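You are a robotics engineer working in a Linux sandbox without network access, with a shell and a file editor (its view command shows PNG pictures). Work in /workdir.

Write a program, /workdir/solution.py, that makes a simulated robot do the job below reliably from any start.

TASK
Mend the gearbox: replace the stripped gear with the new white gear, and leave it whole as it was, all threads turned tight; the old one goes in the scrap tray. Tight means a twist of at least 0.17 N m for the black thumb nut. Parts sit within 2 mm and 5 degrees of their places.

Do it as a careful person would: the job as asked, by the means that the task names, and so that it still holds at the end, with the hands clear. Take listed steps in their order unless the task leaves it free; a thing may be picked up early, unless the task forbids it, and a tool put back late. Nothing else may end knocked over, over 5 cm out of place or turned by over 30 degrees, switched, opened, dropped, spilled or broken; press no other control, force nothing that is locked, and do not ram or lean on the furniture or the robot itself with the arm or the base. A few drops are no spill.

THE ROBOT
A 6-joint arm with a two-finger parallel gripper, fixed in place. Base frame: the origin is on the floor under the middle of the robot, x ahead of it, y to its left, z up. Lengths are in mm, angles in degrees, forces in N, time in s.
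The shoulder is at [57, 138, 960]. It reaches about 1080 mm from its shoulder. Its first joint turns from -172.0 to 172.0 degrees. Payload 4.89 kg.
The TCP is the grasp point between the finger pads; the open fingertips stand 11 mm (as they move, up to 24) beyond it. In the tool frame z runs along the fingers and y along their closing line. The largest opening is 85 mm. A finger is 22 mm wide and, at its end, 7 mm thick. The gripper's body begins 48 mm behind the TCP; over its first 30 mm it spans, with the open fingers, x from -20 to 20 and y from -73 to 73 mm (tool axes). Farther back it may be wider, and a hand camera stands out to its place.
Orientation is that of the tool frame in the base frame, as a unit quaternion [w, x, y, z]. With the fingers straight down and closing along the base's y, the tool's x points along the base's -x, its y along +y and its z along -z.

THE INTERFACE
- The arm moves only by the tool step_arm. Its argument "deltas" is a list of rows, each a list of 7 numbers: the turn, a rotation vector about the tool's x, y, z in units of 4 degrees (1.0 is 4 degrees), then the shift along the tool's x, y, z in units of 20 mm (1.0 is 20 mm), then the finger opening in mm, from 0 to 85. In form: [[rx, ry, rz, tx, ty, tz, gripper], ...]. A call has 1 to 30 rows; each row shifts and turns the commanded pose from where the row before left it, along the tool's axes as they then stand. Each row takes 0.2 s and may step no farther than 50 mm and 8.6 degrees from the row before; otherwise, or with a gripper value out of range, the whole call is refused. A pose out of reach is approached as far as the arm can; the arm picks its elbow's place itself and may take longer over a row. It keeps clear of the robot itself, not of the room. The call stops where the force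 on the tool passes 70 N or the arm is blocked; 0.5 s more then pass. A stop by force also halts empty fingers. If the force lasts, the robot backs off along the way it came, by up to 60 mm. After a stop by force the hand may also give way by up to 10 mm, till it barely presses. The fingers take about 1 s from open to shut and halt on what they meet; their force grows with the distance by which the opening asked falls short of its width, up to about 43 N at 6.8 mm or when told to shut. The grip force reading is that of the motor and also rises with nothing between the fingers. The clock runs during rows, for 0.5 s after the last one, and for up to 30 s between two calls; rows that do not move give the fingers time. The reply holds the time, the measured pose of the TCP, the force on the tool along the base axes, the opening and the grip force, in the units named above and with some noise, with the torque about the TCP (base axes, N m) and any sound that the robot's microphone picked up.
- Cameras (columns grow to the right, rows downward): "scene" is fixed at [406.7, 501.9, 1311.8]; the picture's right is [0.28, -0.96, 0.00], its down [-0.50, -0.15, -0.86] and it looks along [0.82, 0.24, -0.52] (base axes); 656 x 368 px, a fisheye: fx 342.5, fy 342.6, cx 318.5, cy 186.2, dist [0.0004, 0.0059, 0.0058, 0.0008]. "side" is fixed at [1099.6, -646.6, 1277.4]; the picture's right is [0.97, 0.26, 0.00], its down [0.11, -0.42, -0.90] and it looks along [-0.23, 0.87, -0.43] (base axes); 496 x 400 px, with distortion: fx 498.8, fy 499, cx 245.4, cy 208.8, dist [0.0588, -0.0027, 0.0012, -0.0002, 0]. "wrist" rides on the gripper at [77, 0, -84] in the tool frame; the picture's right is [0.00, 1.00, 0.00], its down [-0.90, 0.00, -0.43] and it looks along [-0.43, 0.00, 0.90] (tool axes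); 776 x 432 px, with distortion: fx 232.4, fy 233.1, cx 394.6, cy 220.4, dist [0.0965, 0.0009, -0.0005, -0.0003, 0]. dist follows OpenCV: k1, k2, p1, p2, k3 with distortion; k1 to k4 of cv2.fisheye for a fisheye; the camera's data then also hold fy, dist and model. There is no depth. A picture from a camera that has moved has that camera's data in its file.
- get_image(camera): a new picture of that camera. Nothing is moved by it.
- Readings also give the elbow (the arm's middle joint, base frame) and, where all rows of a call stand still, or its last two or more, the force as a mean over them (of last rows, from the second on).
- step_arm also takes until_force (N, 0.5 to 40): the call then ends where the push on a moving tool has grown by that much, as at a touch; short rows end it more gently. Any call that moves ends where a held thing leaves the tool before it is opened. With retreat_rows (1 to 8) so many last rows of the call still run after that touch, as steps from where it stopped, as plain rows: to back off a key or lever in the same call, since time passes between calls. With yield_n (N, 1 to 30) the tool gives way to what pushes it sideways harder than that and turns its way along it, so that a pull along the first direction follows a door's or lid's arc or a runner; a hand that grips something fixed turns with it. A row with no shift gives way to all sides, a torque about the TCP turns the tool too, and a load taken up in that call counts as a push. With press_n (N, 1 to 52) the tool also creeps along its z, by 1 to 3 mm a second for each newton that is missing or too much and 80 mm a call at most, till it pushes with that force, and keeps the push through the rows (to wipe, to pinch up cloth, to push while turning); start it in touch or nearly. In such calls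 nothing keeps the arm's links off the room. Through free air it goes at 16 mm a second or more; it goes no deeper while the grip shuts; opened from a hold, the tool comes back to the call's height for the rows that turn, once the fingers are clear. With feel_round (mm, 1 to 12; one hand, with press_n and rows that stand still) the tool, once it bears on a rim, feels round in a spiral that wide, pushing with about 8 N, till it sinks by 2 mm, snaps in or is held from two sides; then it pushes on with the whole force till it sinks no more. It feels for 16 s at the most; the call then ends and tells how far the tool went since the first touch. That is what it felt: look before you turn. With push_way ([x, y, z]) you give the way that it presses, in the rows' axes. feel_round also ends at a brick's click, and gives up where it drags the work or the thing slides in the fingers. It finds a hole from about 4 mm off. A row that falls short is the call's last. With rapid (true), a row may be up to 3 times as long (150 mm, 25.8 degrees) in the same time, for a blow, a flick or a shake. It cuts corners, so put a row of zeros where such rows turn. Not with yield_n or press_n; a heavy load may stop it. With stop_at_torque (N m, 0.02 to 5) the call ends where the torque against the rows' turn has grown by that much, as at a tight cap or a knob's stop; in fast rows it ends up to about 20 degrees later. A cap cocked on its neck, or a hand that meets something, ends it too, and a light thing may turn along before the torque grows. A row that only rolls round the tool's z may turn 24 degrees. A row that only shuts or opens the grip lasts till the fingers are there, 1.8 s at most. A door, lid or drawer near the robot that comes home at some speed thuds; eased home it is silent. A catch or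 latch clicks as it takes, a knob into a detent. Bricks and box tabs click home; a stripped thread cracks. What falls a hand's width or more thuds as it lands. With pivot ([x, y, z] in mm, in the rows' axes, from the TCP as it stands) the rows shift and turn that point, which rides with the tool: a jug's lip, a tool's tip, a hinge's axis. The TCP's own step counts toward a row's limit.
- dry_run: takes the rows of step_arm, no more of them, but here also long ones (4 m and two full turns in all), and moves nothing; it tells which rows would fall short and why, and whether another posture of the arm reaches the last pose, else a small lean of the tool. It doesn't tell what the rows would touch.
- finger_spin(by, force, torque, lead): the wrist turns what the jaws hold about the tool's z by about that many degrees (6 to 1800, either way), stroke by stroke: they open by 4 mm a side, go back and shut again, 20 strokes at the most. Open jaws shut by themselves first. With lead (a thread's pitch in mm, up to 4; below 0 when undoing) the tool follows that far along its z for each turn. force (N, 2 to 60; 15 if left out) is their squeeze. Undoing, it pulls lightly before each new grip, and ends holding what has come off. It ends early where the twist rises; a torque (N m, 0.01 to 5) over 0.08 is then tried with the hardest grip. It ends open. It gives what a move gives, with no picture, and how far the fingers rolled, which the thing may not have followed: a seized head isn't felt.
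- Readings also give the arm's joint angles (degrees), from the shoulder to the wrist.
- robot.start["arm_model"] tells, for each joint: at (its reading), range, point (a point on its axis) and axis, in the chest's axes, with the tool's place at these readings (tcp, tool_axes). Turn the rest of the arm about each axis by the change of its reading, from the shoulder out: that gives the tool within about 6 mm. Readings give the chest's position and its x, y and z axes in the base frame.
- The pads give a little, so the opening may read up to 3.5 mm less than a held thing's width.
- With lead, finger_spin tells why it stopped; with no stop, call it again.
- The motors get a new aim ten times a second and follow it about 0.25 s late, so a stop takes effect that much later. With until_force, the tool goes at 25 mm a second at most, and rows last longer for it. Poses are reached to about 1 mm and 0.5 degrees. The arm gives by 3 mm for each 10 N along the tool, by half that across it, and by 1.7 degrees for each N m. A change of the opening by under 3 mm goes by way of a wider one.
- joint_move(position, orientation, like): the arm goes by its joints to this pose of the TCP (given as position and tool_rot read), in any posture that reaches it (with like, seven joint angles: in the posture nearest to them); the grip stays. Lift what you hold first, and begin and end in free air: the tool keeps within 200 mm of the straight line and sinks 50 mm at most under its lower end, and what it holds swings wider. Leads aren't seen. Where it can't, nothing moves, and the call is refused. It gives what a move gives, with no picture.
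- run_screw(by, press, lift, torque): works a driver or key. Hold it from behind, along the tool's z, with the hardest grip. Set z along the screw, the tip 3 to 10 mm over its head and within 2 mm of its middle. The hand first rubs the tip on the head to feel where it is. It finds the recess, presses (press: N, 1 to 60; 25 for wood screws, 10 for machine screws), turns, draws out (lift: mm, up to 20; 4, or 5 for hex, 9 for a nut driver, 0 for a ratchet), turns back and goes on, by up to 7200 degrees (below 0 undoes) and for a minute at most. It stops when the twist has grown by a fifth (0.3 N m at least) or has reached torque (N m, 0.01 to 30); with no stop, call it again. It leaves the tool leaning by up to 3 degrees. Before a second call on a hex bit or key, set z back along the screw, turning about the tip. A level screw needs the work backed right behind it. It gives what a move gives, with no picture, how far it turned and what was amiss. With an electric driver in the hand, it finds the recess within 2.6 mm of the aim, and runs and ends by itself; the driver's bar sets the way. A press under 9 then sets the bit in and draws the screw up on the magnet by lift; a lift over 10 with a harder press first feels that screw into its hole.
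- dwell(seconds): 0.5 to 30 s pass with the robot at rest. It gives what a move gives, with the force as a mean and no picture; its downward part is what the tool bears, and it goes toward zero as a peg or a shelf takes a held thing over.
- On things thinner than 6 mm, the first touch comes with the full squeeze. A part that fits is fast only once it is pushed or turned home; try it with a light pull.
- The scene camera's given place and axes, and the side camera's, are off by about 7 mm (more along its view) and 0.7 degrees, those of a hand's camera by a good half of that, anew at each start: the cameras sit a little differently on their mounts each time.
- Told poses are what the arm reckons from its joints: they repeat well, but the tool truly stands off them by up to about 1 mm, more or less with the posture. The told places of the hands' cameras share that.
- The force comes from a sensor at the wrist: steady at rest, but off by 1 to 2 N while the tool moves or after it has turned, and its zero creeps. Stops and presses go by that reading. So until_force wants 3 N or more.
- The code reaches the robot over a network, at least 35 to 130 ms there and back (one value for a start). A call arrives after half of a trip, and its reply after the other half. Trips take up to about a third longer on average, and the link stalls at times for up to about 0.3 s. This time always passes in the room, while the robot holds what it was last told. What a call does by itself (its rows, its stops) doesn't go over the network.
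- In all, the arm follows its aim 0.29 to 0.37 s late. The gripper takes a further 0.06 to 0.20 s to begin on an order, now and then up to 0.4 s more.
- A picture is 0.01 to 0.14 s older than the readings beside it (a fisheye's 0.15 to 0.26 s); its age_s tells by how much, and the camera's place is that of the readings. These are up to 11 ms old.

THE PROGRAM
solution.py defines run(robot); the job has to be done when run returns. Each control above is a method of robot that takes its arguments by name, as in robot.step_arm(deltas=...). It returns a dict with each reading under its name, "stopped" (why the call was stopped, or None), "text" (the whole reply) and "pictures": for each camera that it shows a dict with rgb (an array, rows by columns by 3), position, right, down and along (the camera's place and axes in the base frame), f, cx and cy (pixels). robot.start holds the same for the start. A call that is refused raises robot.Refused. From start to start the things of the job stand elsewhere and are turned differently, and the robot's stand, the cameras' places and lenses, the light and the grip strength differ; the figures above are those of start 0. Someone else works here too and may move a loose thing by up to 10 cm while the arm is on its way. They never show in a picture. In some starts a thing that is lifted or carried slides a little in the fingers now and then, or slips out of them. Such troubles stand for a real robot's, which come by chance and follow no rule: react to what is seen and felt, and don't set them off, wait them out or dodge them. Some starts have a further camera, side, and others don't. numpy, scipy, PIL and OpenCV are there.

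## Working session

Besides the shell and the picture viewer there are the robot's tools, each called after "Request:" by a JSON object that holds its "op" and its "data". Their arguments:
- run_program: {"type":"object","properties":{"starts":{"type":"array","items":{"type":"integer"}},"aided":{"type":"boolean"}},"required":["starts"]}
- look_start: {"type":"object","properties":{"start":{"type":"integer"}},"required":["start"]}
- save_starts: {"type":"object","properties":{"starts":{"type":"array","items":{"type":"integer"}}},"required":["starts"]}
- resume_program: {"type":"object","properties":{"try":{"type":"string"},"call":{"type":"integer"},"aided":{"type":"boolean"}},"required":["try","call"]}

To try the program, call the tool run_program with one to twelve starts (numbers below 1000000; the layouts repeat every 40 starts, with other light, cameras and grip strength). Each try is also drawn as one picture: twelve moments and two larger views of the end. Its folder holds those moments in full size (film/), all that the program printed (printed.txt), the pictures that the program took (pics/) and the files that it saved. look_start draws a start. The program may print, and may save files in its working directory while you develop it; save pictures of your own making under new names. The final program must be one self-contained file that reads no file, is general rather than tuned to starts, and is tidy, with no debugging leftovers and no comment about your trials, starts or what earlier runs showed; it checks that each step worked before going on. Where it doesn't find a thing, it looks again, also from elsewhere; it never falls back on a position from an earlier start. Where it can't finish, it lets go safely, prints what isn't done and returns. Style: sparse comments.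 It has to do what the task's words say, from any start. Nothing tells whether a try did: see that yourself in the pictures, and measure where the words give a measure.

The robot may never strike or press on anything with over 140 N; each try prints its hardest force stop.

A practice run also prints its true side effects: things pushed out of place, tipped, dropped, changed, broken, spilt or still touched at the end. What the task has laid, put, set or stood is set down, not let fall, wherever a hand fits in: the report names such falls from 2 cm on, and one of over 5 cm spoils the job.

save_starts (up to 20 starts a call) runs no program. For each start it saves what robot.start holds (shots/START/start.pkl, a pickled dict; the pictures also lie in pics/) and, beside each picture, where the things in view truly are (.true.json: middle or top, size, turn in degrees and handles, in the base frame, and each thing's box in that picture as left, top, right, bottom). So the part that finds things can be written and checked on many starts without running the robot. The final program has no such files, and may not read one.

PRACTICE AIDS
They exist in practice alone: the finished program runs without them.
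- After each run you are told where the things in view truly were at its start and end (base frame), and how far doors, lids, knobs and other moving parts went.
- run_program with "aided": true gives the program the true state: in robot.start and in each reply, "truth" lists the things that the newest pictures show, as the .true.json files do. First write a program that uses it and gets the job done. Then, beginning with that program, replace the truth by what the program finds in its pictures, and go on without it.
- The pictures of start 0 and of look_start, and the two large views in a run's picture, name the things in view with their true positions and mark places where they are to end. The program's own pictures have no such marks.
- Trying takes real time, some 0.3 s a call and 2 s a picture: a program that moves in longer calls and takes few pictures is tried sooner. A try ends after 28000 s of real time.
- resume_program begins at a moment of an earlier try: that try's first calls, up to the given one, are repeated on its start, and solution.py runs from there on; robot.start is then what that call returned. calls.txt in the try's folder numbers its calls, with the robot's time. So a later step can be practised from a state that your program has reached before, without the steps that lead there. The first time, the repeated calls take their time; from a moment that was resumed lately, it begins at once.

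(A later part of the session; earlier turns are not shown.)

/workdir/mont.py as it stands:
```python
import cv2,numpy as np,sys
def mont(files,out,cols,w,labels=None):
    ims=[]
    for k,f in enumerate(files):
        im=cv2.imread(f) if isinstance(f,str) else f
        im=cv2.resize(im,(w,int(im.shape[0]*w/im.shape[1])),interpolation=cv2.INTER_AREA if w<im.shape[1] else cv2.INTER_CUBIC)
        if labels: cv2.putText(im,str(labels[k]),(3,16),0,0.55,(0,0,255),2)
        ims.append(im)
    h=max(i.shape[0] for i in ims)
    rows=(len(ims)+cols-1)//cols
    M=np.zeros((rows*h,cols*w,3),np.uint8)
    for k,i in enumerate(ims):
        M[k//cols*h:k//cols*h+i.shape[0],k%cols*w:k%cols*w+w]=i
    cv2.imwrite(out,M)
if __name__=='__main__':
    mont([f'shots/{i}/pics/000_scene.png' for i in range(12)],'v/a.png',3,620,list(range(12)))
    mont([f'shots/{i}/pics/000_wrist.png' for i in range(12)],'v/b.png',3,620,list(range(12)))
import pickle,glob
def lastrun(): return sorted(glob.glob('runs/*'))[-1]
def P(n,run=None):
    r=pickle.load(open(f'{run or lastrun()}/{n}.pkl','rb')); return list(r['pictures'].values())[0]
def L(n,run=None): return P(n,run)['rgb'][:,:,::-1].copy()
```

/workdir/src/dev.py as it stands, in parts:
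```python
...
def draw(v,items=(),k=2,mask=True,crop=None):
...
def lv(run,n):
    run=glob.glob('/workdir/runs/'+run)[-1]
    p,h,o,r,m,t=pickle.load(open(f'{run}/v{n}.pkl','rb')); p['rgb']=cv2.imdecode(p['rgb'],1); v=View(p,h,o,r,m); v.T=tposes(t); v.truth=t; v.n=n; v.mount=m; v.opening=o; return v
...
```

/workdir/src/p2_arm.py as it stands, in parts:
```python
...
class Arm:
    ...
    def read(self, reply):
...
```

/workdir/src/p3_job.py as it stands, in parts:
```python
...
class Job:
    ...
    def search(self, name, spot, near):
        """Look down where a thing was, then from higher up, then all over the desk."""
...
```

```bash
cd /workdir; grep -v '      \. ' runs/016_start7/log.txt | grep -v '= fit ' | cut -c1-170 | sed -n '14,200p'
```

```text
8 13 > search gearbox spot_frame [735.08 504.81 750.   314.19]
10 18   = search gearbox spot_frame [735.08 504.81 750.   314.19] -> (v10 [724.6  501.53 750.   314.19])
25 37   = fit_mount (v12 v14 v16 v19 v21 v23 v25) S280 [724.6  501.53 750.   314.19] -> ([-0.06 -0.21  0.15  3.09 -4.87 -1.65  0.08 -0.11] [730.4  503.18 750.   313.98] 0
25 37 STEP 1
25 37 > transfer thumb nut-85 park
25 37 > take_out thumb nut-85
28 42   = track_frame -> v28
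30 44   = frame_stands v30 -> True
34 50 > unscrew thumb nut-85
39 61   = regrip_nut thumb nut-85 168.00 [671.4  564.3  847.75] -> 1.40
44 72   = regrip_nut thumb nut-85 168.00 [671.4  564.3  848.49] -> 2.87
49 83   = regrip_nut thumb nut-85 168.00 [671.4  564.3  849.24] -> 2.19
54 95   = regrip_nut thumb nut-85 168.00 [671.4  564.3  849.99] -> 1.22
59 106   = regrip_nut thumb nut-85 168.00 [671.4  564.3  850.73] -> 2.25
63 115   = on_thread 2.25 4 -> True
67 123   = regrip_nut thumb nut-85 168.00 [671.4  564.3  851.48] -> 2.26
72 133   = on_thread 2.26 4 -> False
75 135    TRUE green gear (761.0, 471.0, 803.0, -46.0, 0)
75 135    TRUE black thumb nut (671.0, 564.0, 858.0, 144.0, 0)
75 135   = measure_held thumb nut-85 v75 [671.05 564.26 858.6  289.57] -> ([670.97 564.71 858.6  289.57] 1.00)
75 135 > park thumb nut-85
75 135   = parking_place thumb nut-85 0.00 -> [581.37 522.29 750.   254.01]
77 139    TRUE black thumb nut (581.0, 522.0, 859.0, -163.0, 0)
77 139    TRUE black thumb nut (789.0, 442.0, 820.0, -46.0, 0)
82 148 STEP 2
82 148 > transfer thumb nut+85 park
82 148 > take_out thumb nut+85
84 152    TRUE black thumb nut (581.0, 523.0, 750.0, -164.0, 0)
84 152   = track_frame -> v84
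86 154   = frame_stands v86 -> True
93 163 > unscrew thumb nut+85
98 174   = regrip_nut thumb nut+85 168.00 [788.9  441.9  847.75] -> 2.83
103 185   = regrip_nut thumb nut+85 168.00 [788.9  441.9  848.49] -> 1.43
108 196   = regrip_nut thumb nut+85 168.00 [788.9  441.9  849.24] -> 2.11
113 208   = regrip_nut thumb nut+85 168.00 [788.9  441.9  849.99] -> 1.06
118 219   = regrip_nut thumb nut+85 168.00 [788.9  441.9  850.73] -> 2.53
121 226   = on_thread 2.53 4 -> True
125 233   = regrip_nut thumb nut+85 168.00 [788.9  441.9  851.48] -> 1.26
130 243   = on_thread 1.26 4 -> False
133 245    TRUE green gear (762.0, 471.0, 803.0, -46.0, 0)
133 245    TRUE black thumb nut (789.0, 442.0, 859.0, 147.0, 1)
133 245   = measure_held thumb nut+85 v133 [789.03 442.65 858.7  290.29] -> ([788.3  442.96 858.7  290.29] 0.96)
133 245 > park thumb nut+85
133 245   = parking_place thumb nut+85 0.00 -> [795.53 352.26 750.   329.02]
135 249    TRUE black thumb nut (796.0, 353.0, 859.0, -74.0, 0)
140 258 STEP 3
140 258 > transfer cover park
140 258 > take_out cover
142 260    TRUE black thumb nut (581.0, 523.0, 750.0, -164.0, 0)
142 260    TRUE black thumb nut (796.0, 353.0, 750.0, -74.0, 0)
142 260   = track_frame -> v142
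144 263   = frame_stands v144 -> True
153 273    TRUE gearbox cover (730.0, 503.0, 860.0, -46.0, 0)
153 273   = measure_held cover v153 [730.6  503.15 859.6  314.03] -> ([730.14 503.24 859.6  313.97] 0.78)
153 273 > park cover
153 273   = parking_place cover 0.00 -> [442.46 713.35 750.   284.03]
155 276    TRUE gearbox cover (442.0, 713.0, 858.0, -76.0, 0)
160 285 STEP 4
160 285 > transfer green gear park
160 285 > take_out green gear
162 289    TRUE gearbox cover (443.0, 714.0, 750.0, -76.0, 0)
162 289   = track_frame -> v162
164 291   = frame_stands v164 -> True
173 302    TRUE green gear (762.0, 471.0, 854.0, -46.0, 0)
173 302   = measure_held green gear v173 [761.84 470.3  854.5  313.94] -> ([762.04 470.42 854.5  310.46] 1.00)
173 302 > park green gear
173 302   = parking_place green gear 0.00 -> [858.04 260.4  750.   253.94]
175 305    TRUE green gear (858.0, 260.0, 854.0, -106.0, 0)
180 313 STEP 5
180 313 > transfer blue gear park
180 313 > take_out blue gear
182 317    TRUE green gear (858.0, 261.0, 750.0, -106.0, 0)
182 317   = track_frame -> v182
184 319   = frame_stands v184 -> True
191 328    TRUE blue gear (737.0, 495.0, 845.0, -46.0, 0)
191 328   = measure_held blue gear v191 [737.59 495.01 845.2  313.97] -> ([737.86 494.99 845.2  314.38] 1.00)
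191 328 > park blue gear
191 328   = parking_place blue gear 0.00 -> [672.29 429.21 750.   388.97]
193 331    TRUE blue gear (672.0, 430.0, 846.0, 33.0, 0)
198 339 STEP 6
198 339 > transfer stripped gear scrap
198 339 > take_out stripped gear
200 341    TRUE blue gear (672.0, 430.0, 750.0, 34.0, 0)
200 341   = track_frame -> v200
202 344   = frame_stands v202 -> True
211 355    TRUE stripped gear (715.0, 522.0, 844.0, -46.0, 0)
211 355   = measure_held stripped gear v211 [714.03 520.56 843.8  313.93] -> ([713.96 520.39 843.8  314.49] 1.00)
211 355 > scrap stripped gear
211 355 > search scrap tray spot_tray [898.8  363.1  750.    74.63]
213 358    TRUE stripped gear (881.0, 289.0, 844.0, -105.0, 1)
213 358   = search scrap tray spot_tray [898.8  363.1  750.    74.63] -> (v213 [896.   364.56 750.    75.04])
215 360    TRUE stripped gear (889.0, 361.0, 844.0, -90.0, 1)
220 369 STEP 7
220 369 > transfer white gear fit_part
220 369 > pick_up white gear
220 369 > search white gear <lambda> [559.2  661.7  752.     4.46]
222 372    TRUE stripped gear (889.0, 361.0, 754.0, -90.0, 0)
222 372   = search white gear <lambda> [559.2  661.7  752.     4.46] -> (v222 [555.4  659.3  752.     4.65])
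222 372   = pinion_yaw v222 [555.4  659.3  752.     4.65] -> 139.65
231 382   = measure_held white gear v231 [555.32 659.43 755.03 139.  ] -> ([555.02 659.75 755.03 139.64] 0.88)
232 384 > fit_part white gear
234 387    TRUE white gear (758.0, 530.0, 843.0, -137.0, 0)
234 387   = track_frame -> v234
236 389    TRUE white gear (714.0, 520.0, 843.0, 134.0, 0)
236 389   = measure_held white gear v236 [713.7  520.53 844.43 134.24] -> ([713.65 520.59 844.43 133.77] 1.00)
236 389   = frame_stands v236 -> True
236 389   = bring_over white gear -> 313.94
242 396 > push_home white gear [714.33 519.97 787.  ] 313.94
247 405 STEP 8
247 405 > transfer blue gear fit_part
247 405 > pick_up blue gear
247 405 > search blue gear <lambda> [672.68 429.64 750.   388.99]
249 407    TRUE white gear (714.0, 520.0, 787.0, 133.0, 0)
249 407   = search blue gear <lambda> [672.68 429.64 750.   388.99] -> (v249 [672.28 429.64 752.     3.28])
249 407   = pinion_yaw v249 [672.28 429.64 752.     3.28] -> 33.28
258 418   = measure_held blue gear v258 [672.18 429.69 750.51  33.59] -> ([671.68 429.61 750.51  32.92] 1.00)
259 419 > fit_part blue gear
261 421    TRUE blue gear (759.0, 529.0, 846.0, 44.0, 0)
261 421   = track_frame -> v261
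263 424    TRUE blue gear (739.0, 495.0, 846.0, -45.0, 0)
263 424   = measure_held blue gear v263 [738.76 495.58 846.42 -46.08] -> ([738.76 495.48 846.42 -45.84] 0.92)
263 424   = frame_stands v263 -> True
263 424   = bring_over blue gear -> 314.29
269 431 > push_home blue gear [738.17 495.36 795.  ] 314.29
274 439 STEP 9
274 439 > transfer green gear fit_part
274 439 > pick_up green gear
274 439 > search green gear <lambda> [858.49 260.39 750.2  253.84]
276 442    TRUE blue gear (738.0, 495.0, 795.0, -46.0, 0)
276 442   = search green gear <lambda> [858.49 260.39 750.2  253.84] -> (v276 [858.89 260.59 752.    -0.91])
285 453    TRUE green gear (859.0, 260.0, 750.0, -106.0, 0)
285 453   = measure_held green gear v285 [858.85 260.75 750.79  -1.13] -> ([859.37 260.65 750.79  -1.31] 0.75)
286 455 > fit_part green gear
288 459    TRUE green gear (758.0, 530.0, 854.0, 62.0, 0)
288 459   = track_frame -> v288
290 461    TRUE green gear (762.0, 469.0, 854.0, -28.0, 0)
290 461   = measure_held green gear v290 [761.45 468.95 854.49  74.48] -> ([761.31 469.13 854.49  73.68] 1.00)
290 461   = frame_stands v290 -> True
290 461   = bring_over green gear -> 314.37
294 467 > push_home green gear [761.94 470.21 803.  ] 314.37
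299 474 STEP 10
299 474 > transfer cover fit_part
299 474 > pick_up cover
299 474 > search cover <lambda> [443.59 713.82 750.   283.83]
301 477    TRUE blue gear (738.0, 495.0, 795.0, -48.0, 0)
301 477    TRUE green gear (762.0, 470.0, 803.0, -27.0, 0)
301 477   = search cover <lambda> [443.59 713.82 750.   283.83] -> (v301 [442.94 713.89 752.   284.05])
310 488    TRUE gearbox cover (442.0, 714.0, 750.0, -76.0, 0)
310 488   = measure_held cover v310 [443.01 714.24 749.75 284.01] -> ([442.56 713.94 749.75 283.99] 0.93)
311 490 > fit_part cover
313 494    TRUE gearbox cover (758.0, 530.0, 858.0, 44.0, 0)
313 494   = track_frame -> v313
315 496    TRUE gearbox cover (730.0, 503.0, 858.0, -46.0, 0)
315 496   = measure_held cover v315 [730.35 503.26 858.75 313.71] -> ([730.46 503.36 858.75 313.8 ] 0.84)
315 496   = frame_stands v315 -> True
315 496   = bring_over cover -> 314.00
321 504 > push_home cover [730.34 503.26 817.  ] 314.00
325 509 STEP 11
325 509 > transfer thumb nut+85 fit_part
325 509 > pick_up thumb nut+85
325 509 > search thumb nut <lambda> [795.95 353.01 750.1  429.59]
327 511    TRUE gearbox cover (730.0, 503.0, 817.0, -46.0, 0)
327 511   = search thumb nut <lambda> [795.95 353.01 750.1  429.59] -> (v327 [796.62 353.31 752.     0.34])
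335 522    TRUE black thumb nut (797.0, 353.0, 750.0, -74.0, 0)
335 522   = measure_held thumb nut+85 v335 [796.67 353.31 749.65  -3.02] -> ([796.53 353.23 749.65  -3.02] 0.75)
336 524 > fit_part thumb nut+85
338 526    TRUE black thumb nut (581.0, 523.0, 750.0, -164.0, 0)
338 526    TRUE black thumb nut (757.0, 530.0, 861.0, -151.0, 0)
338 526   = track_frame -> v338
340 529    TRUE black thumb nut (789.0, 442.0, 861.0, 119.0, 0)
340 529   = measure_held thumb nut+85 v340 [ 789.3   442.09  858.45 -169.07] -> ([ 790.26  440.95  858.45 -169.07] 1.00)
340 529 !! Askew @bring_over:1006 (thumb nut+85)
340 529 > park thumb nut+85
340 529   = parking_place thumb nut+85 0.00 -> [849.36 273.95 750.   253.89]
342 531    TRUE black thumb nut (581.0, 523.0, 750.0, -164.0, 0)
342 531    TRUE black thumb nut (849.0, 274.0, 862.0, 59.0, 0)
347 541 > pick_up thumb nut+85
347 541 > search thumb nut <lambda> [ 849.43  273.18  747.55 -229.38]
349 544    TRUE black thumb nut (849.0, 274.0, 750.0, 59.0, 0)
349 544   = search thumb nut <lambda> [ 849.43  273.18  747.55 -229.38] -> (v349 [849.24 273.61 752.     9.93])
351 548    TRUE black thumb nut (581.0, 523.0, 750.0, -164.0, 0)
358 556   = measure_held thumb nut+85 v358 [849.34 273.69 749.45  10.07] -> ([849.18 273.07 749.45  10.07] 0.96)
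359 558 > fit_part thumb nut+85
361 561    TRUE black thumb nut (758.0, 530.0, 860.0, -149.0, 0)
361 561   = track_frame -> v361
363 564    TRUE black thumb nut (790.0, 441.0, 859.0, 122.0, 0)
363 564   = measure_held thumb nut+85 v363 [790.8  441.1  858.35  74.69] -> ([790.47 440.74 858.35  74.69] 1.00)
```

```bash
cd /workdir; awk '$1>=327 && $1<=347' runs/016_start7/log.txt | grep -v '= fit ' | cut -c1-170; echo ...; awk '$1>=364 && $1<=470' runs/016_start7/log.txt | grep -v '= fit ' | cut -c1-150
```

```text
327 511    TRUE gearbox cover (730.0, 503.0, 817.0, -46.0, 0)
327 511   = search thumb nut <lambda> [795.95 353.01 750.1  429.59] -> (v327 [796.62 353.31 752.     0.34])
328 514       . go 11 (796.70 353.90 872.70) q6 -104.00 F [-0.4, 0.9, 2.2] T [-0.09, -0.1, -0.03] o 39.60 0.10  
330 516       . level 4 (796.80 352.70 796.90) q6 -104.00 F [-1.2, 1.8, 3.0] T [-0.2, -0.19, -0.03] o 39.60 0.10  
331 517       . settle 2 (796.20 353.60 796.90) q6 -103.90 F [-1.2, 1.9, 2.8] T [-0.22, -0.2, -0.02] o 39.60 0.10  
332 518       . settle 2 (796.60 353.10 796.80) q6 -104.10 F [-1.2, 1.8, 1.7] T [-0.22, -0.19, -0.03] o 39.60 0.00  
333 520       . lower 7 (796.70 353.20 776.90) q6 -104.10 F [0.2, 0.0, -0.3] T [0.0, 0.01, 0.01] o 39.60 0.00  
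334 522       . grip 1 (796.70 353.20 776.90) q6 -104.10 F [0.15, -0.08, 0.17] T [-0.01, 0.03, 0.0] o 23.30 45.60  
335 522    TRUE black thumb nut (797.0, 353.0, 750.0, -74.0, 0)
335 522   = measure_held thumb nut+85 v335 [796.67 353.31 749.65  -3.02] -> ([796.53 353.23 749.65  -3.02] 0.75)
336 524       . level 5 (796.40 353.30 886.30) q6 -104.10 F [0.6, 0.3, -0.5] T [-0.04, 0.08, -0.02] o 23.30 45.30  
336 524 > fit_part thumb nut+85
337 526       . go 10 (757.70 529.80 885.60) q6 -15.70 F [0.76, -0.99, -0.82] T [0.12, 0.1, 0.0] o 23.30 45.40  
338 526    TRUE black thumb nut (581.0, 523.0, 750.0, -164.0, 0)
338 526    TRUE black thumb nut (757.0, 530.0, 861.0, -151.0, 0)
338 526   = track_frame -> v338
339 529       . go 8 (789.30 442.20 885.70) q6 68.10 F [0.73, -1.41, -2.36] T [0.21, 0.15, 0.02] o 23.30 45.70  
340 529    TRUE black thumb nut (789.0, 442.0, 861.0, 119.0, 0)
340 529   = measure_held thumb nut+85 v340 [ 789.3   442.09  858.45 -169.07] -> ([ 790.26  440.95  858.45 -169.07] 1.00)
340 529 !! Askew @bring_over:1006 (thumb nut+85)
340 529 > park thumb nut+85
340 529   = parking_place thumb nut+85 0.00 -> [849.36 273.95 750.   253.89]
341 531       . go 9 (849.20 273.50 886.70) q6 116.20 F [1.42, -0.93, -2.75] T [0.04, 0.26, 0.03] o 23.30 45.60  
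342 531    TRUE black thumb nut (581.0, 523.0, 750.0, -164.0, 0)
342 531    TRUE black thumb nut (849.0, 274.0, 862.0, 59.0, 0)
343 533       . level 4 (849.20 273.60 807.80) q6 116.20 F [1.2, -1.4, -3.3] T [0.16, 0.22, 0.04] o 23.30 46.50  
344 536       . lower 10 (849.30 273.40 780.80) q6 116.10 F [-0.3, -0.6, 0.3] T [0.07, -0.03, 0.0] o 23.30 46.10  
345 538       . lower 9 (849.30 273.40 774.80) q6 116.10 F [0.6, 0.9, 0.9] T [-0.1, 0.07, -0.01] o 23.30 46.10 row 9: the force on the tool changed by as much a 
346 540       . grip 1 (849.30 273.40 774.80) q6 116.10 F [0.44, 0.68, 0.74] T [-0.09, 0.07, -0.01] o 38.10 0.10  
347 541       . level 5 (849.10 273.20 886.10) q6 116.10 F [-0.3, 0.4, -0.3] T [-0.07, -0.04, -0.04] o 38.10 0.00  
347 541 > pick_up thumb nut+85
347 541 > search thumb nut <lambda> [ 849.43  273.18  747.55 -229.38]
...
364 566       . roll 5 (789.70 441.80 886.10) q6 167.90 F [0.4, 0.5, -0.4] T [-0.09, 0.07, 0.0] o 23.30 45.50  
365 567       . feel 5 (789.70 441.80 886.00) q6 168.40 F [0.3, 0.1, -0.73] T [0.03, 0.09, -0.01] o 23.30 45.80  
366 571       . roll 15 (789.10 441.70 885.90) q6 -168.20 F [-0.5, 1.4, 2.0] T [-0.14, -0.1, -0.03] o 23.30 45.90  
367 573       . feel 5 (789.10 441.60 885.90) q6 -168.00 F [-0.78, 1.52, 2.18] T [-0.17, -0.14, -0.03] o 23.30 45.60  
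367 573   = wind_back -> [-2.91  0.02]
368 574       . level 2 (789.00 441.40 860.20) q6 -168.00 F [-0.4, 2.2, 2.7] T [-0.25, -0.1, -0.03] o 23.30 45.20  
369 575       . level 1 (789.20 441.50 857.10) q6 -168.00 F [-0.7, 2.2, 2.9] T [-0.25, -0.14, -0.03] o 23.30 45.70  
370 576       . settle 2 (790.20 443.10 857.10) q6 -167.90 F [-0.7, 2.5, 2.2] T [-0.31, -0.15, -0.03] o 23.30 45.70  
371 577       . settle 2 (790.70 442.30 857.00) q6 -168.60 F [-0.2, 2.2, 2.4] T [-0.26, -0.06, -0.04] o 23.30 45.70  
372 579       . lower 12 (790.70 442.30 851.40) q6 -168.70 F [-0.6, -0.2, 0.1] T [-0.01, -0.01, 0.02] o 23.30 46.20 row 10: the force on the tool chan
373 580       . level 1 (790.70 442.30 851.40) q6 -168.70 F [-0.6, -0.4, 2.6] T [0.02, -0.04, 0.02] o 23.30 45.80  
374 584       . roll 15 (790.40 442.80 850.50) q6 168.60 F [-1.4, 0.2, -0.5] T [0.03, -0.06, 0.06] o 23.30 46.00  
375 586       . feel 5 (790.40 442.70 850.40) q6 168.50 F [-1.3, 0.4, -0.29] T [0.24, 0.08, 0.02] o 23.30 45.80  
376 587       . feel 5 (790.40 442.70 850.40) q6 168.50 F [-0.99, 1.54, -1.71] T [0.18, 0.08, 0.05] o 23.30 45.50  
377 589       . feel 5 (790.40 442.70 850.40) q6 168.40 F [-0.62, -0.87, -5.11] T [0.18, -0.04, 0.04] o 23.30 46.50  
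377 589   = on_thread -2.91 7 -> True
377 589   = start_nut thumb nut+85 [789.43 442.14 820.  ] -2.91 -> True
377 589 > tighten thumb nut+85 [789.43 442.14 820.  ] 0.02
378 590       . grip 1 (790.80 442.40 851.50) q6 168.40 F [0.23, -2.3, -4.12] T [0.33, 0.08, 0.03] o 33.30 0.10  
379 594       . roll 15 (790.90 442.20 851.70) q6 -168.40 F [-0.9, -1.3, -0.3] T [0.18, -0.15, 0.0] o 33.30 0.10  
380 595       . regrip_nut 1 (790.00 441.80 852.10) q6 -168.20 F [0.3, 0.0, 0.2] T [0.01, 0.04, 0.01] o 33.30 0.10  
381 596       . grip 1 (790.00 442.10 852.20) q6 -168.20 F [0.34, 0.4, 0.2] T [0.03, 0.06, -0.01] o 23.70 45.30  
381 596   = regrip_nut thumb nut+85 -168.00 [789.43 442.14 851.  ] -> -4.12
382 598       . roll 5 (789.50 441.60 851.80) q6 -56.10 F [-1.4, 0.0, -0.1] T [0.0, -0.12, 0.03] o 23.70 45.90  
383 600       . roll 5 (789.20 442.60 851.40) q6 55.80 F [-0.4, 1.9, -1.3] T [-0.04, 0.12, 0.02] o 23.70 46.40  
384 601       . roll 5 (790.00 442.20 851.30) q6 167.90 F [1.5, -1.5, 0.1] T [0.22, 0.24, 0.02] o 23.30 45.70  
385 603       . grip 1 (790.10 442.20 851.40) q6 167.90 F [0.48, -1.16, -0.24] T [0.15, 0.06, 0.02] o 33.30 0.00  
386 606       . roll 15 (789.50 441.80 850.60) q6 -168.10 F [-0.4, 1.7, 2.6] T [-0.23, -0.08, -0.03] o 33.30 0.00  
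387 607       . regrip_nut 1 (789.60 441.80 850.70) q6 -167.90 F [-0.2, 2.0, 2.2] T [-0.25, -0.03, -0.03] o 33.30 0.10  
388 608       . grip 1 (789.60 441.90 850.80) q6 -167.90 F [-0.15, 2.25, 2.77] T [-0.25, -0.05, -0.02] o 23.70 45.50  
388 608   = regrip_nut thumb nut+85 -168.00 [789.43 442.14 850.25] -> -0.24
389 610       . roll 5 (789.50 441.90 850.60) q6 -55.80 F [-0.5, -2.4, -0.9] T [0.27, -0.2, 0.01] o 23.70 46.20  
390 612       . roll 5 (789.70 442.00 850.30) q6 56.20 F [-0.1, -1.1, -1.7] T [-0.04, 0.08, 0.03] o 23.70 45.60  
391 614       . roll 5 (789.60 442.00 850.10) q6 167.90 F [0.3, -0.9, -1.1] T [0.12, 0.04, 0.04] o 23.70 45.80  
392 615       . grip 1 (789.60 441.90 850.10) q6 167.80 F [-0.16, -0.8, -0.72] T [0.1, -0.03, 0.02] o 33.70 0.10  
393 619       . roll 15 (789.70 442.30 850.20) q6 -168.20 F [0.0, 1.8, 1.7] T [-0.21, -0.04, -0.04] o 33.70 0.00  
394 620       . regrip_nut 1 (789.70 442.30 850.30) q6 -168.00 F [-0.8, 1.2, 2.0] T [-0.12, -0.15, -0.03] o 33.70 0.00  
395 621       . grip 1 (789.80 442.00 850.40) q6 -167.90 F [-0.32, 0.66, 2.36] T [-0.22, -0.09, -0.03] o 24.10 46.30  
395 621   = regrip_nut thumb nut+85 -168.00 [789.43 442.14 849.5 ] -> -0.72
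396 623       . roll 5 (789.60 441.80 850.10) q6 -55.80 F [-0.3, -0.6, -1.3] T [-0.1, -0.11, -0.01] o 24.10 45.30  
397 625       . roll 5 (789.70 442.30 849.90) q6 56.20 F [-0.7, -0.4, -0.6] T [-0.04, -0.13, 0.03] o 24.10 46.20  
398 626       . roll 5 (789.70 442.30 849.60) q6 168.30 F [1.2, -1.4, -0.2] T [0.01, 0.0, 0.04] o 24.10 45.60  
399 628       . grip 1 (789.70 442.30 849.60) q6 168.30 F [0.8, -1.35, -0.63] T [0.2, 0.05, 0.02] o 32.90 0.10  
400 631       . roll 15 (790.10 442.20 849.60) q6 -168.20 F [0.2, 0.5, 2.6] T [-0.03, -0.01, -0.03] o 32.90 0.00  
401 632       . regrip_nut 1 (790.10 442.30 849.40) q6 -168.00 F [-0.2, 0.4, 1.7] T [-0.02, -0.06, -0.02] o 32.90 0.10  
402 634       . grip 1 (790.10 442.20 849.50) q6 -168.00 F [-0.12, 0.32, 1.79] T [0.03, -0.07, -0.04] o 24.10 45.70  
402 634   = regrip_nut thumb nut+85 -168.00 [789.43 442.14 848.75] -> -0.63
403 635       . roll 5 (789.40 442.00 849.40) q6 -56.20 F [0.1, 0.4, 0.0] T [-0.07, 0.09, 0.04] o 24.10 46.20  
404 637       . roll 5 (789.30 442.40 849.10) q6 55.90 F [-0.9, -1.7, -1.0] T [0.18, 0.09, 0.03] o 24.10 46.50  
405 638       . roll 5 (789.80 442.10 848.80) q6 167.90 F [-0.1, -0.7, -1.5] T [-0.21, -0.15, 0.03] o 24.10 45.70  
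406 640       . grip 1 (789.80 442.20 848.90) q6 167.90 F [-0.3, -1.25, -2.28] T [0.22, -0.07, 0.01] o 32.90 0.10  
407 643       . roll 15 (789.40 442.20 847.90) q6 -168.30 F [-0.8, 0.9, 1.6] T [-0.08, -0.14, -0.02] o 32.90 0.00  
408 644       . regrip_nut 1 (789.60 442.30 848.30) q6 -168.10 F [-1.1, 1.6, 1.6] T [-0.19, -0.17, -0.03] o 32.90 0.00  
409 646       . grip 1 (789.70 441.90 848.40) q6 -168.10 F [-0.78, 0.87, 1.62] T [-0.18, -0.21, -0.02] o 23.70 46.50  
409 646   = regrip_nut thumb nut+85 -168.00 [789.43 442.14 848.  ] -> -2.28
410 647       . roll 5 (789.50 441.80 848.10) q6 -56.00 F [0.4, -0.5, -1.1] T [-0.09, -0.03, 0.03] o 23.70 45.60  
411 649       . roll 5 (789.50 442.00 847.90) q6 56.20 F [0.1, -0.4, -1.0] T [0.1, -0.04, 0.04] o 23.70 45.90  
412 651       . roll 5 (789.60 442.00 847.60) q6 167.90 F [1.7, -0.7, -1.5] T [-0.13, 0.0, 0.02] o 23.70 45.20  
413 652       . grip 1 (789.60 442.00 847.50) q6 168.30 F [0.97, -0.88, -0.97] T [0.1, 0.2, 0.01] o 33.30 0.00  
414 655       . roll 15 (789.90 442.40 848.30) q6 -168.30 F [0.2, 0.8, 2.4] T [-0.09, 0.0, -0.05] o 33.30 0.10  
415 656       . regrip_nut 1 (789.70 442.20 848.00) q6 -168.10 F [-0.2, 1.6, 1.8] T [-0.2, -0.06, -0.03] o 33.30 0.00  
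416 658       . grip 1 (789.80 442.00 848.10) q6 -168.00 F [-0.25, 0.56, 2.01] T [-0.21, -0.19, -0.02] o 23.30 45.90  
416 658   = regrip_nut thumb nut+85 -168.00 [789.43 442.14 847.25] -> -0.97
417 660       . roll 5 (789.60 441.80 847.80) q6 -56.30 F [0.2, -0.6, -0.4] T [0.01, 0.17, 0.03] o 23.30 45.50  
418 661       . roll 5 (789.50 441.90 847.80) q6 -13.00 F [-0.4, -0.5, -0.5] T [0.05, -0.01, -0.09] o 23.30 45.90 row 4: the torque grew by the amount
419 662       . grip 1 (789.50 441.90 847.80) q6 -13.80 F [-0.09, -0.61, -0.7] T [0.05, -0.02, 0.01] o 33.30 0.00  
420 663       . roll 1 (789.50 441.90 847.90) q6 -12.90 F [0.4, -0.8, -0.3] T [0.11, 0.06, 0.01] o 33.30 0.10  
421 664       . regrip_nut 1 (789.40 442.00 847.20) q6 -12.90 F [0.6, -0.1, -0.1] T [0.0, 0.1, 0.01] o 33.30 0.00  
422 665       . grip 1 (789.40 441.90 847.30) q6 -12.90 F [0.3, -0.66, -0.01] T [-0.04, -0.06, 0.03] o 23.30 45.80  
422 665   = regrip_nut thumb nut+85 -13.00 [789.43 442.14 847.  ] -> -0.70
423 669       . roll 30 (789.40 442.00 847.20) q6 8.80 F [0.5, -0.3, 0.0] T [-0.1, 0.1, -0.2] o 23.30 46.00 row 10: the torque grew by the amount aske
424 670       . grip 1 (789.40 442.10 847.30) q6 8.20 F [0.22, 0.28, -0.85] T [-0.04, 0.04, -0.01] o 38.10 0.20  
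425 672       . level 2 (789.30 442.00 885.70) q6 8.20 F [0.6, 0.2, -1.0] T [-0.03, 0.08, 0.0] o 38.10 0.10  
425 672 STEP 12
425 672 > transfer thumb nut-85 fit_part
425 672 > pick_up thumb nut-85
425 672 > search thumb nut <lambda> [581.18 523.   750.3  342.1 ]
426 675       . go 12 (559.50 595.20 885.80) q6 -65.50 F [-0.13, 0.43, 0.29] T [-0.06, -0.07, -0.01] o 40.00 0.00  
427 675    TRUE white gear (714.0, 520.0, 787.0, 134.0, 0)
427 675    TRUE black thumb nut (581.0, 523.0, 750.0, -164.0, 0)
427 675    TRUE black thumb nut (789.0, 442.0, 820.0, -31.0, 0)
427 675   = search thumb nut <lambda> [581.18 523.   750.3  342.1 ] -> (v427 [581.57 522.49 752.    -4.22])
428 678       . go 14 (581.00 520.30 871.40) q6 143.00 F [0.5, -0.6, -2.3] T [0.05, 0.07, 0.03] o 40.00 0.00  
430 680       . level 4 (580.90 520.40 794.80) q6 143.00 F [-0.8, -0.9, -1.6] T [0.11, -0.08, 0.02] o 40.00 0.00  
431 681       . settle 2 (581.40 521.70 795.00) q6 143.50 F [-0.3, -1.1, -1.3] T [0.11, -0.03, 0.03] o 40.00 0.00  
432 682       . settle 2 (581.60 523.10 795.00) q6 143.60 F [0.1, -1.3, -2.3] T [0.15, 0.04, 0.03] o 40.00 0.00  
433 683       . settle 2 (581.60 523.10 795.00) q6 144.10 F [0.3, -0.6, -2.3] T [0.06, 0.06, 0.03] o 40.00 0.00  
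434 685       . lower 7 (581.40 523.00 774.90) q6 144.10 F [-0.1, -0.2, 0.7] T [0.03, -0.01, 0.02] o 40.00 0.10  
435 687       . grip 1 (581.40 523.00 774.90) q6 144.10 F [-0.13, -0.34, 0.82] T [0.04, -0.05, 0.0] o 23.70 45.30  
436 687   = measure_held thumb nut-85 v436 [581.53 522.65 748.23  -3.89] -> ([581.3  521.33 748.23  -3.89] 1.00)
437 688       . level 5 (581.20 523.00 886.40) q6 144.10 F [0.6, -0.5, -0.7] T [0.06, 0.09, 0.0] o 23.70 45.80  
437 688 > fit_part thumb nut-85
438 692       . go 13 (757.40 529.40 885.60) q6 -16.10 F [-0.17, 0.71, 1.73] T [-0.04, 0.01, -0.01] o 23.70 45.20  
439 692    TRUE black thumb nut (757.0, 530.0, 861.0, 9.0, 0)
439 692   = track_frame -> v439
440 694       . go 8 (670.90 563.30 886.10) q6 79.00 F [0.5, -0.01, 0.62] T [0.06, 0.09, -0.02] o 23.70 45.40  
441 694    TRUE black thumb nut (671.0, 563.0, 861.0, -81.0, 0)
441 694    TRUE black thumb nut (789.0, 442.0, 820.0, -31.0, 0)
441 694   = measure_held thumb nut-85 v441 [672.44 562.55 859.43  60.  ] -> ([672.08 561.76 859.43  60.  ] 1.00)
441 694 !! Askew @bring_over:1006 (thumb nut-85)
441 694 > park thumb nut-85
441 694   = parking_place thumb nut-85 0.00 -> [581.91 522.26 750.   253.95]
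442 697       . go 7 (581.10 520.40 886.10) q6 139.70 F [0.28, -0.38, -0.34] T [0.08, -0.01, -0.01] o 23.70 45.80  
443 697    TRUE black thumb nut (581.0, 520.0, 861.0, -141.0, 0)
444 698       . level 4 (581.20 520.40 806.80) q6 139.70 F [0.9, -0.9, 0.7] T [0.13, 0.13, 0.02] o 23.70 45.90  
445 701       . lower 10 (580.90 520.60 779.60) q6 139.70 F [0.5, 0.5, -0.3] T [-0.07, 0.06, 0.0] o 23.70 46.30  
446 704       . lower 9 (580.90 520.70 774.60) q6 139.70 F [-0.2, 0.4, -0.7] T [-0.05, -0.01, 0.01] o 23.70 45.10 row 9: the force on the tool changed
447 705       . grip 1 (580.90 520.70 774.50) q6 139.70 F [0.0, 0.29, -0.84] T [-0.01, 0.01, 0.0] o 38.50 0.10  
448 706       . level 5 (580.70 520.60 886.10) q6 139.70 F [-0.7, 0.7, -1.1] T [-0.09, -0.09, -0.03] o 38.50 0.10  
448 706 > pick_up thumb nut-85
448 706 > search thumb nut <lambda> [580.93 519.11 747.93   0.44]
449 710       . go 13 (561.50 593.70 885.70) q6 -64.90 F [-0.8, 1.94, 1.86] T [-0.19, -0.13, -0.06] o 40.30 0.00  
450 710    TRUE black thumb nut (581.0, 520.0, 750.0, -141.0, 0)
450 710    TRUE black thumb nut (789.0, 442.0, 820.0, -31.0, 0)
450 710   = search thumb nut <lambda> [580.93 519.11 747.93   0.44] -> (v450 [581.16 520.34 752.    -6.04])
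451 713       . go 14 (581.70 520.60 872.00) q6 145.40 F [0.1, 0.4, -0.1] T [-0.06, 0.01, -0.01] o 40.30 0.00  
453 715       . level 4 (581.60 520.70 795.40) q6 145.40 F [-0.6, -0.1, 0.2] T [0.02, -0.09, -0.01] o 40.30 0.00  
454 716       . settle 2 (581.50 520.60 795.60) q6 145.40 F [-0.8, -0.4, 0.2] T [0.06, -0.11, -0.01] o 40.30 0.20  
455 717       . settle 2 (581.10 520.10 795.90) q6 146.10 F [-0.4, 0.3, -1.1] T [-0.04, -0.06, -0.01] o 40.30 0.00  
456 718       . settle 2 (581.20 520.10 795.80) q6 145.40 F [-0.1, 0.2, -1.1] T [-0.03, -0.01, 0.0] o 40.30 0.10  
457 720       . lower 7 (581.10 520.20 775.60) q6 145.40 F [0.3, 0.2, 0.6] T [-0.03, 0.05, 0.0] o 40.30 0.00  
458 722       . grip 1 (581.10 520.20 775.80) q6 145.40 F [0.47, 0.39, 0.47] T [-0.04, 0.1, -0.02] o 24.10 45.70  
459 722   = measure_held thumb nut-85 v459 [581.16 520.44 748.82  -8.53] -> ([581.16 519.44 748.82  -8.53] 1.00)
460 724       . level 5 (581.40 520.30 886.10) q6 145.40 F [0.0, -0.2, 0.6] T [0.04, -0.01, -0.03] o 24.10 45.80  
460 724 > fit_part thumb nut-85
461 727       . go 13 (759.40 529.00 885.90) q6 -15.50 F [-0.66, 1.24, 2.47] T [-0.11, -0.11, -0.04] o 24.10 45.80  
462 727    TRUE black thumb nut (759.0, 529.0, 860.0, 14.0, 0)
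462 727   = track_frame -> v462
463 729       . go 8 (672.80 564.10 886.10) q6 79.50 F [-0.16, 0.25, 1.1] T [0.02, -0.01, -0.01] o 23.70 45.90  
464 729    TRUE black thumb nut (672.0, 564.0, 861.0, -99.0, 0)
464 729    TRUE black thumb nut (789.0, 442.0, 820.0, -31.0, 0)
464 729   = measure_held thumb nut-85 v464 [673.59 563.82 859.12  56.25] -> ([673.78 562.49 859.12  56.25] 1.00)
464 729 !! Askew @bring_over:1006 (thumb nut-85)
464 729 > park thumb nut-85
464 729   = parking_place thumb nut-85 0.00 -> [581.61 522.57 750.   254.07]
465 732       . go 7 (582.70 523.00 885.90) q6 140.50 F [-0.05, 0.14, 0.39] T [0.0, -0.02, -0.02] o 23.70 45.90  
466 732    TRUE black thumb nut (582.0, 523.0, 861.0, -159.0, 0)
467 733       . level 4 (582.70 523.00 806.70) q6 140.50 F [-0.2, -0.2, 1.2] T [0.03, -0.03, 0.01] o 23.70 45.60  
468 736       . lower 10 (582.40 523.40 780.30) q6 140.50 F [-0.6, 0.0, -0.1] T [-0.01, -0.07, 0.0] o 23.70 45.40  
469 739       . lower 9 (582.30 523.40 774.50) q6 140.50 F [0.5, 0.5, 0.8] T [-0.08, 0.05, 0.01] o 23.70 45.50 row 9: the force on the tool changed by
470 740       . grip 1 (582.30 523.40 774.50) q6 141.00 F [0.36, 0.29, 0.11] T [-0.02, 0.05, 0.01] o 38.50 0.00  
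```

```bash
cd /workdir; cat > /tmp/t2.py <<'E'
import re,glob,numpy as np
exec(open('/workdir/src/dev.py').read())
for run in sorted(glob.glob('runs/016*'))+['runs/015_start3']:
    out=[]
    for l in open(run+'/log.txt'):
        m=re.search(r'measure_held (.*) v(\d+) \[(.*?)\] -> \(\[(.*?)\] ([\d.]+)',l)
        if m and '015' not in run:
            v=lv(run[5:],int(m[2])); a=np.array(m[3].split(),float); b=np.array(m[4].split(),float)
            d=(b-a)[:3]@v.hand_axes
            out.append('%s%s@%s %.1f,%.1f'%(m[1].replace('thumb ','').replace(' gear','')[:5],'_' if a[2]<770 else '',m[2],d[0],d[1])+('' if float(m[5])>0.7 else '(%s)'%m[5]))
    print(run[5:],' | '.join(out))
E
python /tmp/t2.py
```

```text
016_start12 nut-8@78 -0.8,-0.2 | nut+8@133 -0.5,-0.3 | cover@152 0.3,-0.0 | green@172 0.2,-0.1 | blue@192 0.4,-0.2 | strip@210 0.1,-0.2 | white_@230 0.6,-0.4 | white@235 0.1,0.2 | blue_@256 0.2,-0.3 | blue@261 -0.1,0.2 | green_@281 0.5,-0.7 | green@286 0.0,-0.2 | cover_@306 0.0,0.3 | cover_@323 0.0,0.6 | cover@328 0.1,0.1 | cover@332 0.0,0.0 | cover@336 -0.0,0.1 | nut+8_@354 -0.4,0.7 | nut+8@359 -0.2,0.0 | nut-8_@434 -0.1,0.1 | nut-8@439 -0.2,0.0
016_start13 
016_start15 nut-8@74 0.1,0.0 | nut+8@133 -0.4,-0.2 | cover@153 -0.1,0.1 | green@173 -0.2,-0.2 | blue@193 -0.2,-0.2 | strip@213 -0.2,0.1 | white_@233 0.6,0.0 | white@238 0.0,-0.4 | blue_@258 0.7,-0.2 | blue@263 -0.0,-0.1 | green_@282 0.7,0.2 | green@287 -0.1,-0.1 | cover_@307 0.1,0.3 | cover@312 0.1,-0.1 | nut+8_@331 -0.3,0.5 | nut+8@336 0.2,-0.0 | nut-8_@410 -0.5,-0.0 | nut-8@415 -3.4,-0.0 | nut-8_@433 -0.0,-0.1 | nut-8@438 -0.1,-0.2
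016_start16 nut-8@115 0.2,-0.5 | nut+8@173 -0.0,-0.5 | cover@193 0.2,0.3
016_start17 nut-8@73 1.1,0.1 | nut+8@129 0.5,-0.1 | cover@149 0.2,0.3 | green@167 -0.2,0.3 | blue@187 -0.1,-0.2 | strip@203 -0.3,-0.1 | white_@223 -0.4,0.2 | white@228 0.1,0.0 | blue_@263 -0.2,0.2 | blue@268 -0.1,-0.0 | green_@290 -1.3,0.2 | green@295 0.1,0.2 | cover_@325 -0.4,0.5 | cover@330 -0.0,0.0 | cover@334 -0.1,-0.0 | cover@338 -0.0,-0.0 | nut+8_@357 -0.9,-0.6 | nut+8@362 -0.0,0.0 | nut-8_@452 0.0,0.5 | nut-8@457 0.3,-0.3
016_start7 nut-8@75 0.1,-0.4 | nut+8@133 -0.7,-0.4 | cover@153 0.4,-0.3 | green@173 -0.1,0.2 | blue@191 -0.2,0.2 | strip@211 -0.1,-0.2 | white_@231 0.4,0.0 | white@236 0.1,0.0 | blue_@258 0.5,0.2 | blue@263 -0.1,-0.1 | green_@285 0.2,0.5 | green@290 0.2,0.0 | cover_@310 -0.2,-0.5 | cover@315 -0.0,0.1 | nut+8_@335 -0.0,0.2 | nut+8@340 -1.5,-0.1 | nut+8_@358 -0.6,0.1 | nut+8@363 -0.0,-0.5 | nut-8_@436 -1.3,0.2 | nut-8@441 -0.3,-0.8 | nut-8_@459 -0.9,0.4 | nut-8@464 -1.1,-0.8 | nut-8_@480 -0.6,0.5 | nut-8@485 -0.1,-0.2
016_start8 nut-8@79 -1.1,-0.2 | nut+8@135 0.2,-0.2 | cover@155 -0.2,0.5 | green@173 -0.2,0.1 | blue@192 0.1,-0.1 | strip@212 -0.3,0.2 | white_@232 -0.6,0.9 | white@237 0.1,0.0 | blue_@264 -0.2,0.9 | blue@269 -0.2,0.2 | green_@291 -0.1,-0.2 | green@296 -0.0,0.0 | cover_@315 -0.1,-0.1 | cover@320 0.0,0.1 | nut+8_@341 -0.8,0.9 | nut+8@346 0.3,-0.3 | nut-8_@420 -0.8,0.6 | nut-8@425 -0.1,-0.1
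016_start9 nut-8@77 0.7,-0.2 | nut+8@137 0.2,-0.2 | cover@157 -0.2,0.3 | green@175 -0.1,0.2 | blue@195 -0.1,0.2 | strip@215 -0.3,0.4 | white_@235 -0.1,0.1 | white@240 0.0,-0.1 | blue_@259 -0.8,0.2 | blue@264 0.1,0.0 | green_@286 -0.8,0.6 | green@291 -0.0,0.2 | cover_@313 -0.5,0.6 | cover@318 0.1,-0.0 | nut+8_@339 -1.0,-1.1(0.54) | nut+8@344 0.9,0.7 | nut+8_@361 -0.2,0.9 | nut+8@366 0.3,-0.2 | nut-8_@454 -1.2,-0.3 | nut-8@459 0.1,-0.2
015_start3 
```

```bash
cd /workdir; cat > /tmp/t3.py <<'E'
exec(open('/workdir/src/dev.py').read())
ims=[];lab=[]
for s,ns in ((7,(335,340,459,464)),(15,(410,413,415,417)),(9,(339,344,361,366))):
    for n in ns:
        v=lv('016_start%d'%s,n); ims.append(draw(v,[],3,False,(v.hand-[0,0,16],150))); lab.append((s,n))
mont(ims,'v/a.png',4,400,lab)
E
python /tmp/t3.py; awk '$1>=404 && $1<=425' runs/016_start15/log.txt | grep -v '= fit ' | cut -c1-150
```

```text
404 644       . level 4 (549.70 582.50 796.70) q6 52.60 F [1.4, -0.5, 0.4] T [0.08, 0.19, 0.02] o 40.40 0.10  
405 645       . settle 2 (549.70 582.50 796.60) q6 52.90 F [1.4, -0.3, 0.3] T [0.08, 0.17, 0.0] o 40.40 0.00  
406 646       . settle 2 (549.40 582.50 796.70) q6 53.00 F [1.2, -0.3, 0.2] T [0.07, 0.15, 0.01] o 40.40 0.10  
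407 647       . settle 2 (550.30 583.70 796.60) q6 53.00 F [1.6, -0.3, 0.7] T [0.06, 0.22, 0.0] o 40.40 0.10  
408 650       . lower 7 (550.60 582.90 776.60) q6 52.90 F [0.0, -0.1, 0.0] T [0.01, 0.01, 0.01] o 40.40 0.10  
409 651       . grip 1 (550.60 582.90 776.70) q6 52.90 F [0.09, -0.15, -0.1] T [0.03, -0.02, 0.01] o 23.20 43.70  
410 651    TRUE black thumb nut (550.0, 583.0, 750.0, -60.0, 0)
410 651   = measure_held thumb nut-85 v410 [549.97 583.16 749.24   1.79] -> ([550.43 583.01 749.24   1.79] 0.92)
411 653       . level 5 (550.20 582.70 886.70) q6 52.90 F [0.0, -0.2, -0.4] T [0.02, 0.0, -0.02] o 23.20 43.80  
411 653 > fit_part thumb nut-85
412 656       . go 10 (726.90 582.80 886.00) q6 -33.90 F [-2.42, 0.69, -0.49] T [-0.13, -0.27, -0.01] o 23.20 43.10  
413 656    TRUE black thumb nut (726.0, 583.0, 859.0, 19.0, 0)
413 656    TRUE black thumb nut (790.0, 514.0, 820.0, 155.0, 0)
413 656   = track_frame -> v413
414 658       . go 8 (633.60 581.00 886.50) q6 59.30 F [0.56, -0.21, -0.08] T [0.07, 0.09, -0.01] o 23.20 43.10  
415 658    TRUE black thumb nut (633.0, 581.0, 863.0, -69.0, 1)
415 658   = measure_held thumb nut-85 v415 [633.62 581.15 859.03  -8.43] -> ([636.73 579.79 859.03  -8.43] 0.96)
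415 658 !! Askew @bring_over:1006 (thumb nut-85)
415 658 > park thumb nut-85
415 658   = parking_place thumb nut-85 0.00 -> [544.21 570.64 750.   335.96]
416 660       . go 5 (543.70 568.90 886.00) q6 62.70 F [0.16, -0.27, -0.29] T [0.02, 0.09, 0.0] o 23.20 43.50  
417 660    TRUE black thumb nut (543.0, 569.0, 863.0, -69.0, 1)
417 660    TRUE black thumb nut (790.0, 514.0, 820.0, 155.0, 0)
418 661       . level 4 (543.60 568.80 807.60) q6 62.70 F [0.8, 0.0, -0.3] T [0.01, 0.1, 0.0] o 23.20 43.50  
419 664       . lower 10 (544.10 569.30 780.80) q6 62.70 F [-0.4, 0.0, 0.2] T [0.0, -0.06, 0.0] o 23.20 43.70  
420 666       . lower 9 (543.30 568.90 774.00) q6 62.70 F [-0.2, 0.0, 2.4] T [-0.05, 0.04, 0.01] o 23.20 43.50  
420 666 !! Lost @set_down:942 (thumb nut-85)
421 668       . grip 1 (543.30 568.60 773.10) q6 63.20 F [0.06, 0.09, 0.64] T [-0.01, 0.01, 0.0] o 38.00 0.00  
422 670       . level 5 (543.70 568.70 886.70) q6 63.20 F [0.2, 0.1, -0.5] T [-0.03, 0.02, -0.03] o 38.00 0.00  
422 670 > pick_up thumb nut-85
422 670 > search thumb nut <lambda> [543.28 569.11 746.54  -8.43]
423 672       . go 7 (563.10 493.20 886.30) q6 108.20 F [1.83, -0.4, -0.16] T [0.07, 0.24, -0.01] o 40.00 0.00  
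424 672    TRUE black thumb nut (543.0, 569.0, 750.0, -69.0, 0)
424 672   = search thumb nut <lambda> [543.28 569.11 746.54  -8.43] -> (v424 [543.16 568.91 752.     2.13])
425 674       . go 7 (543.00 567.60 872.50) q6 51.60 F [-0.3, 0.2, -0.4] T [-0.05, -0.04, -0.01] o 40.00 0.10  
```

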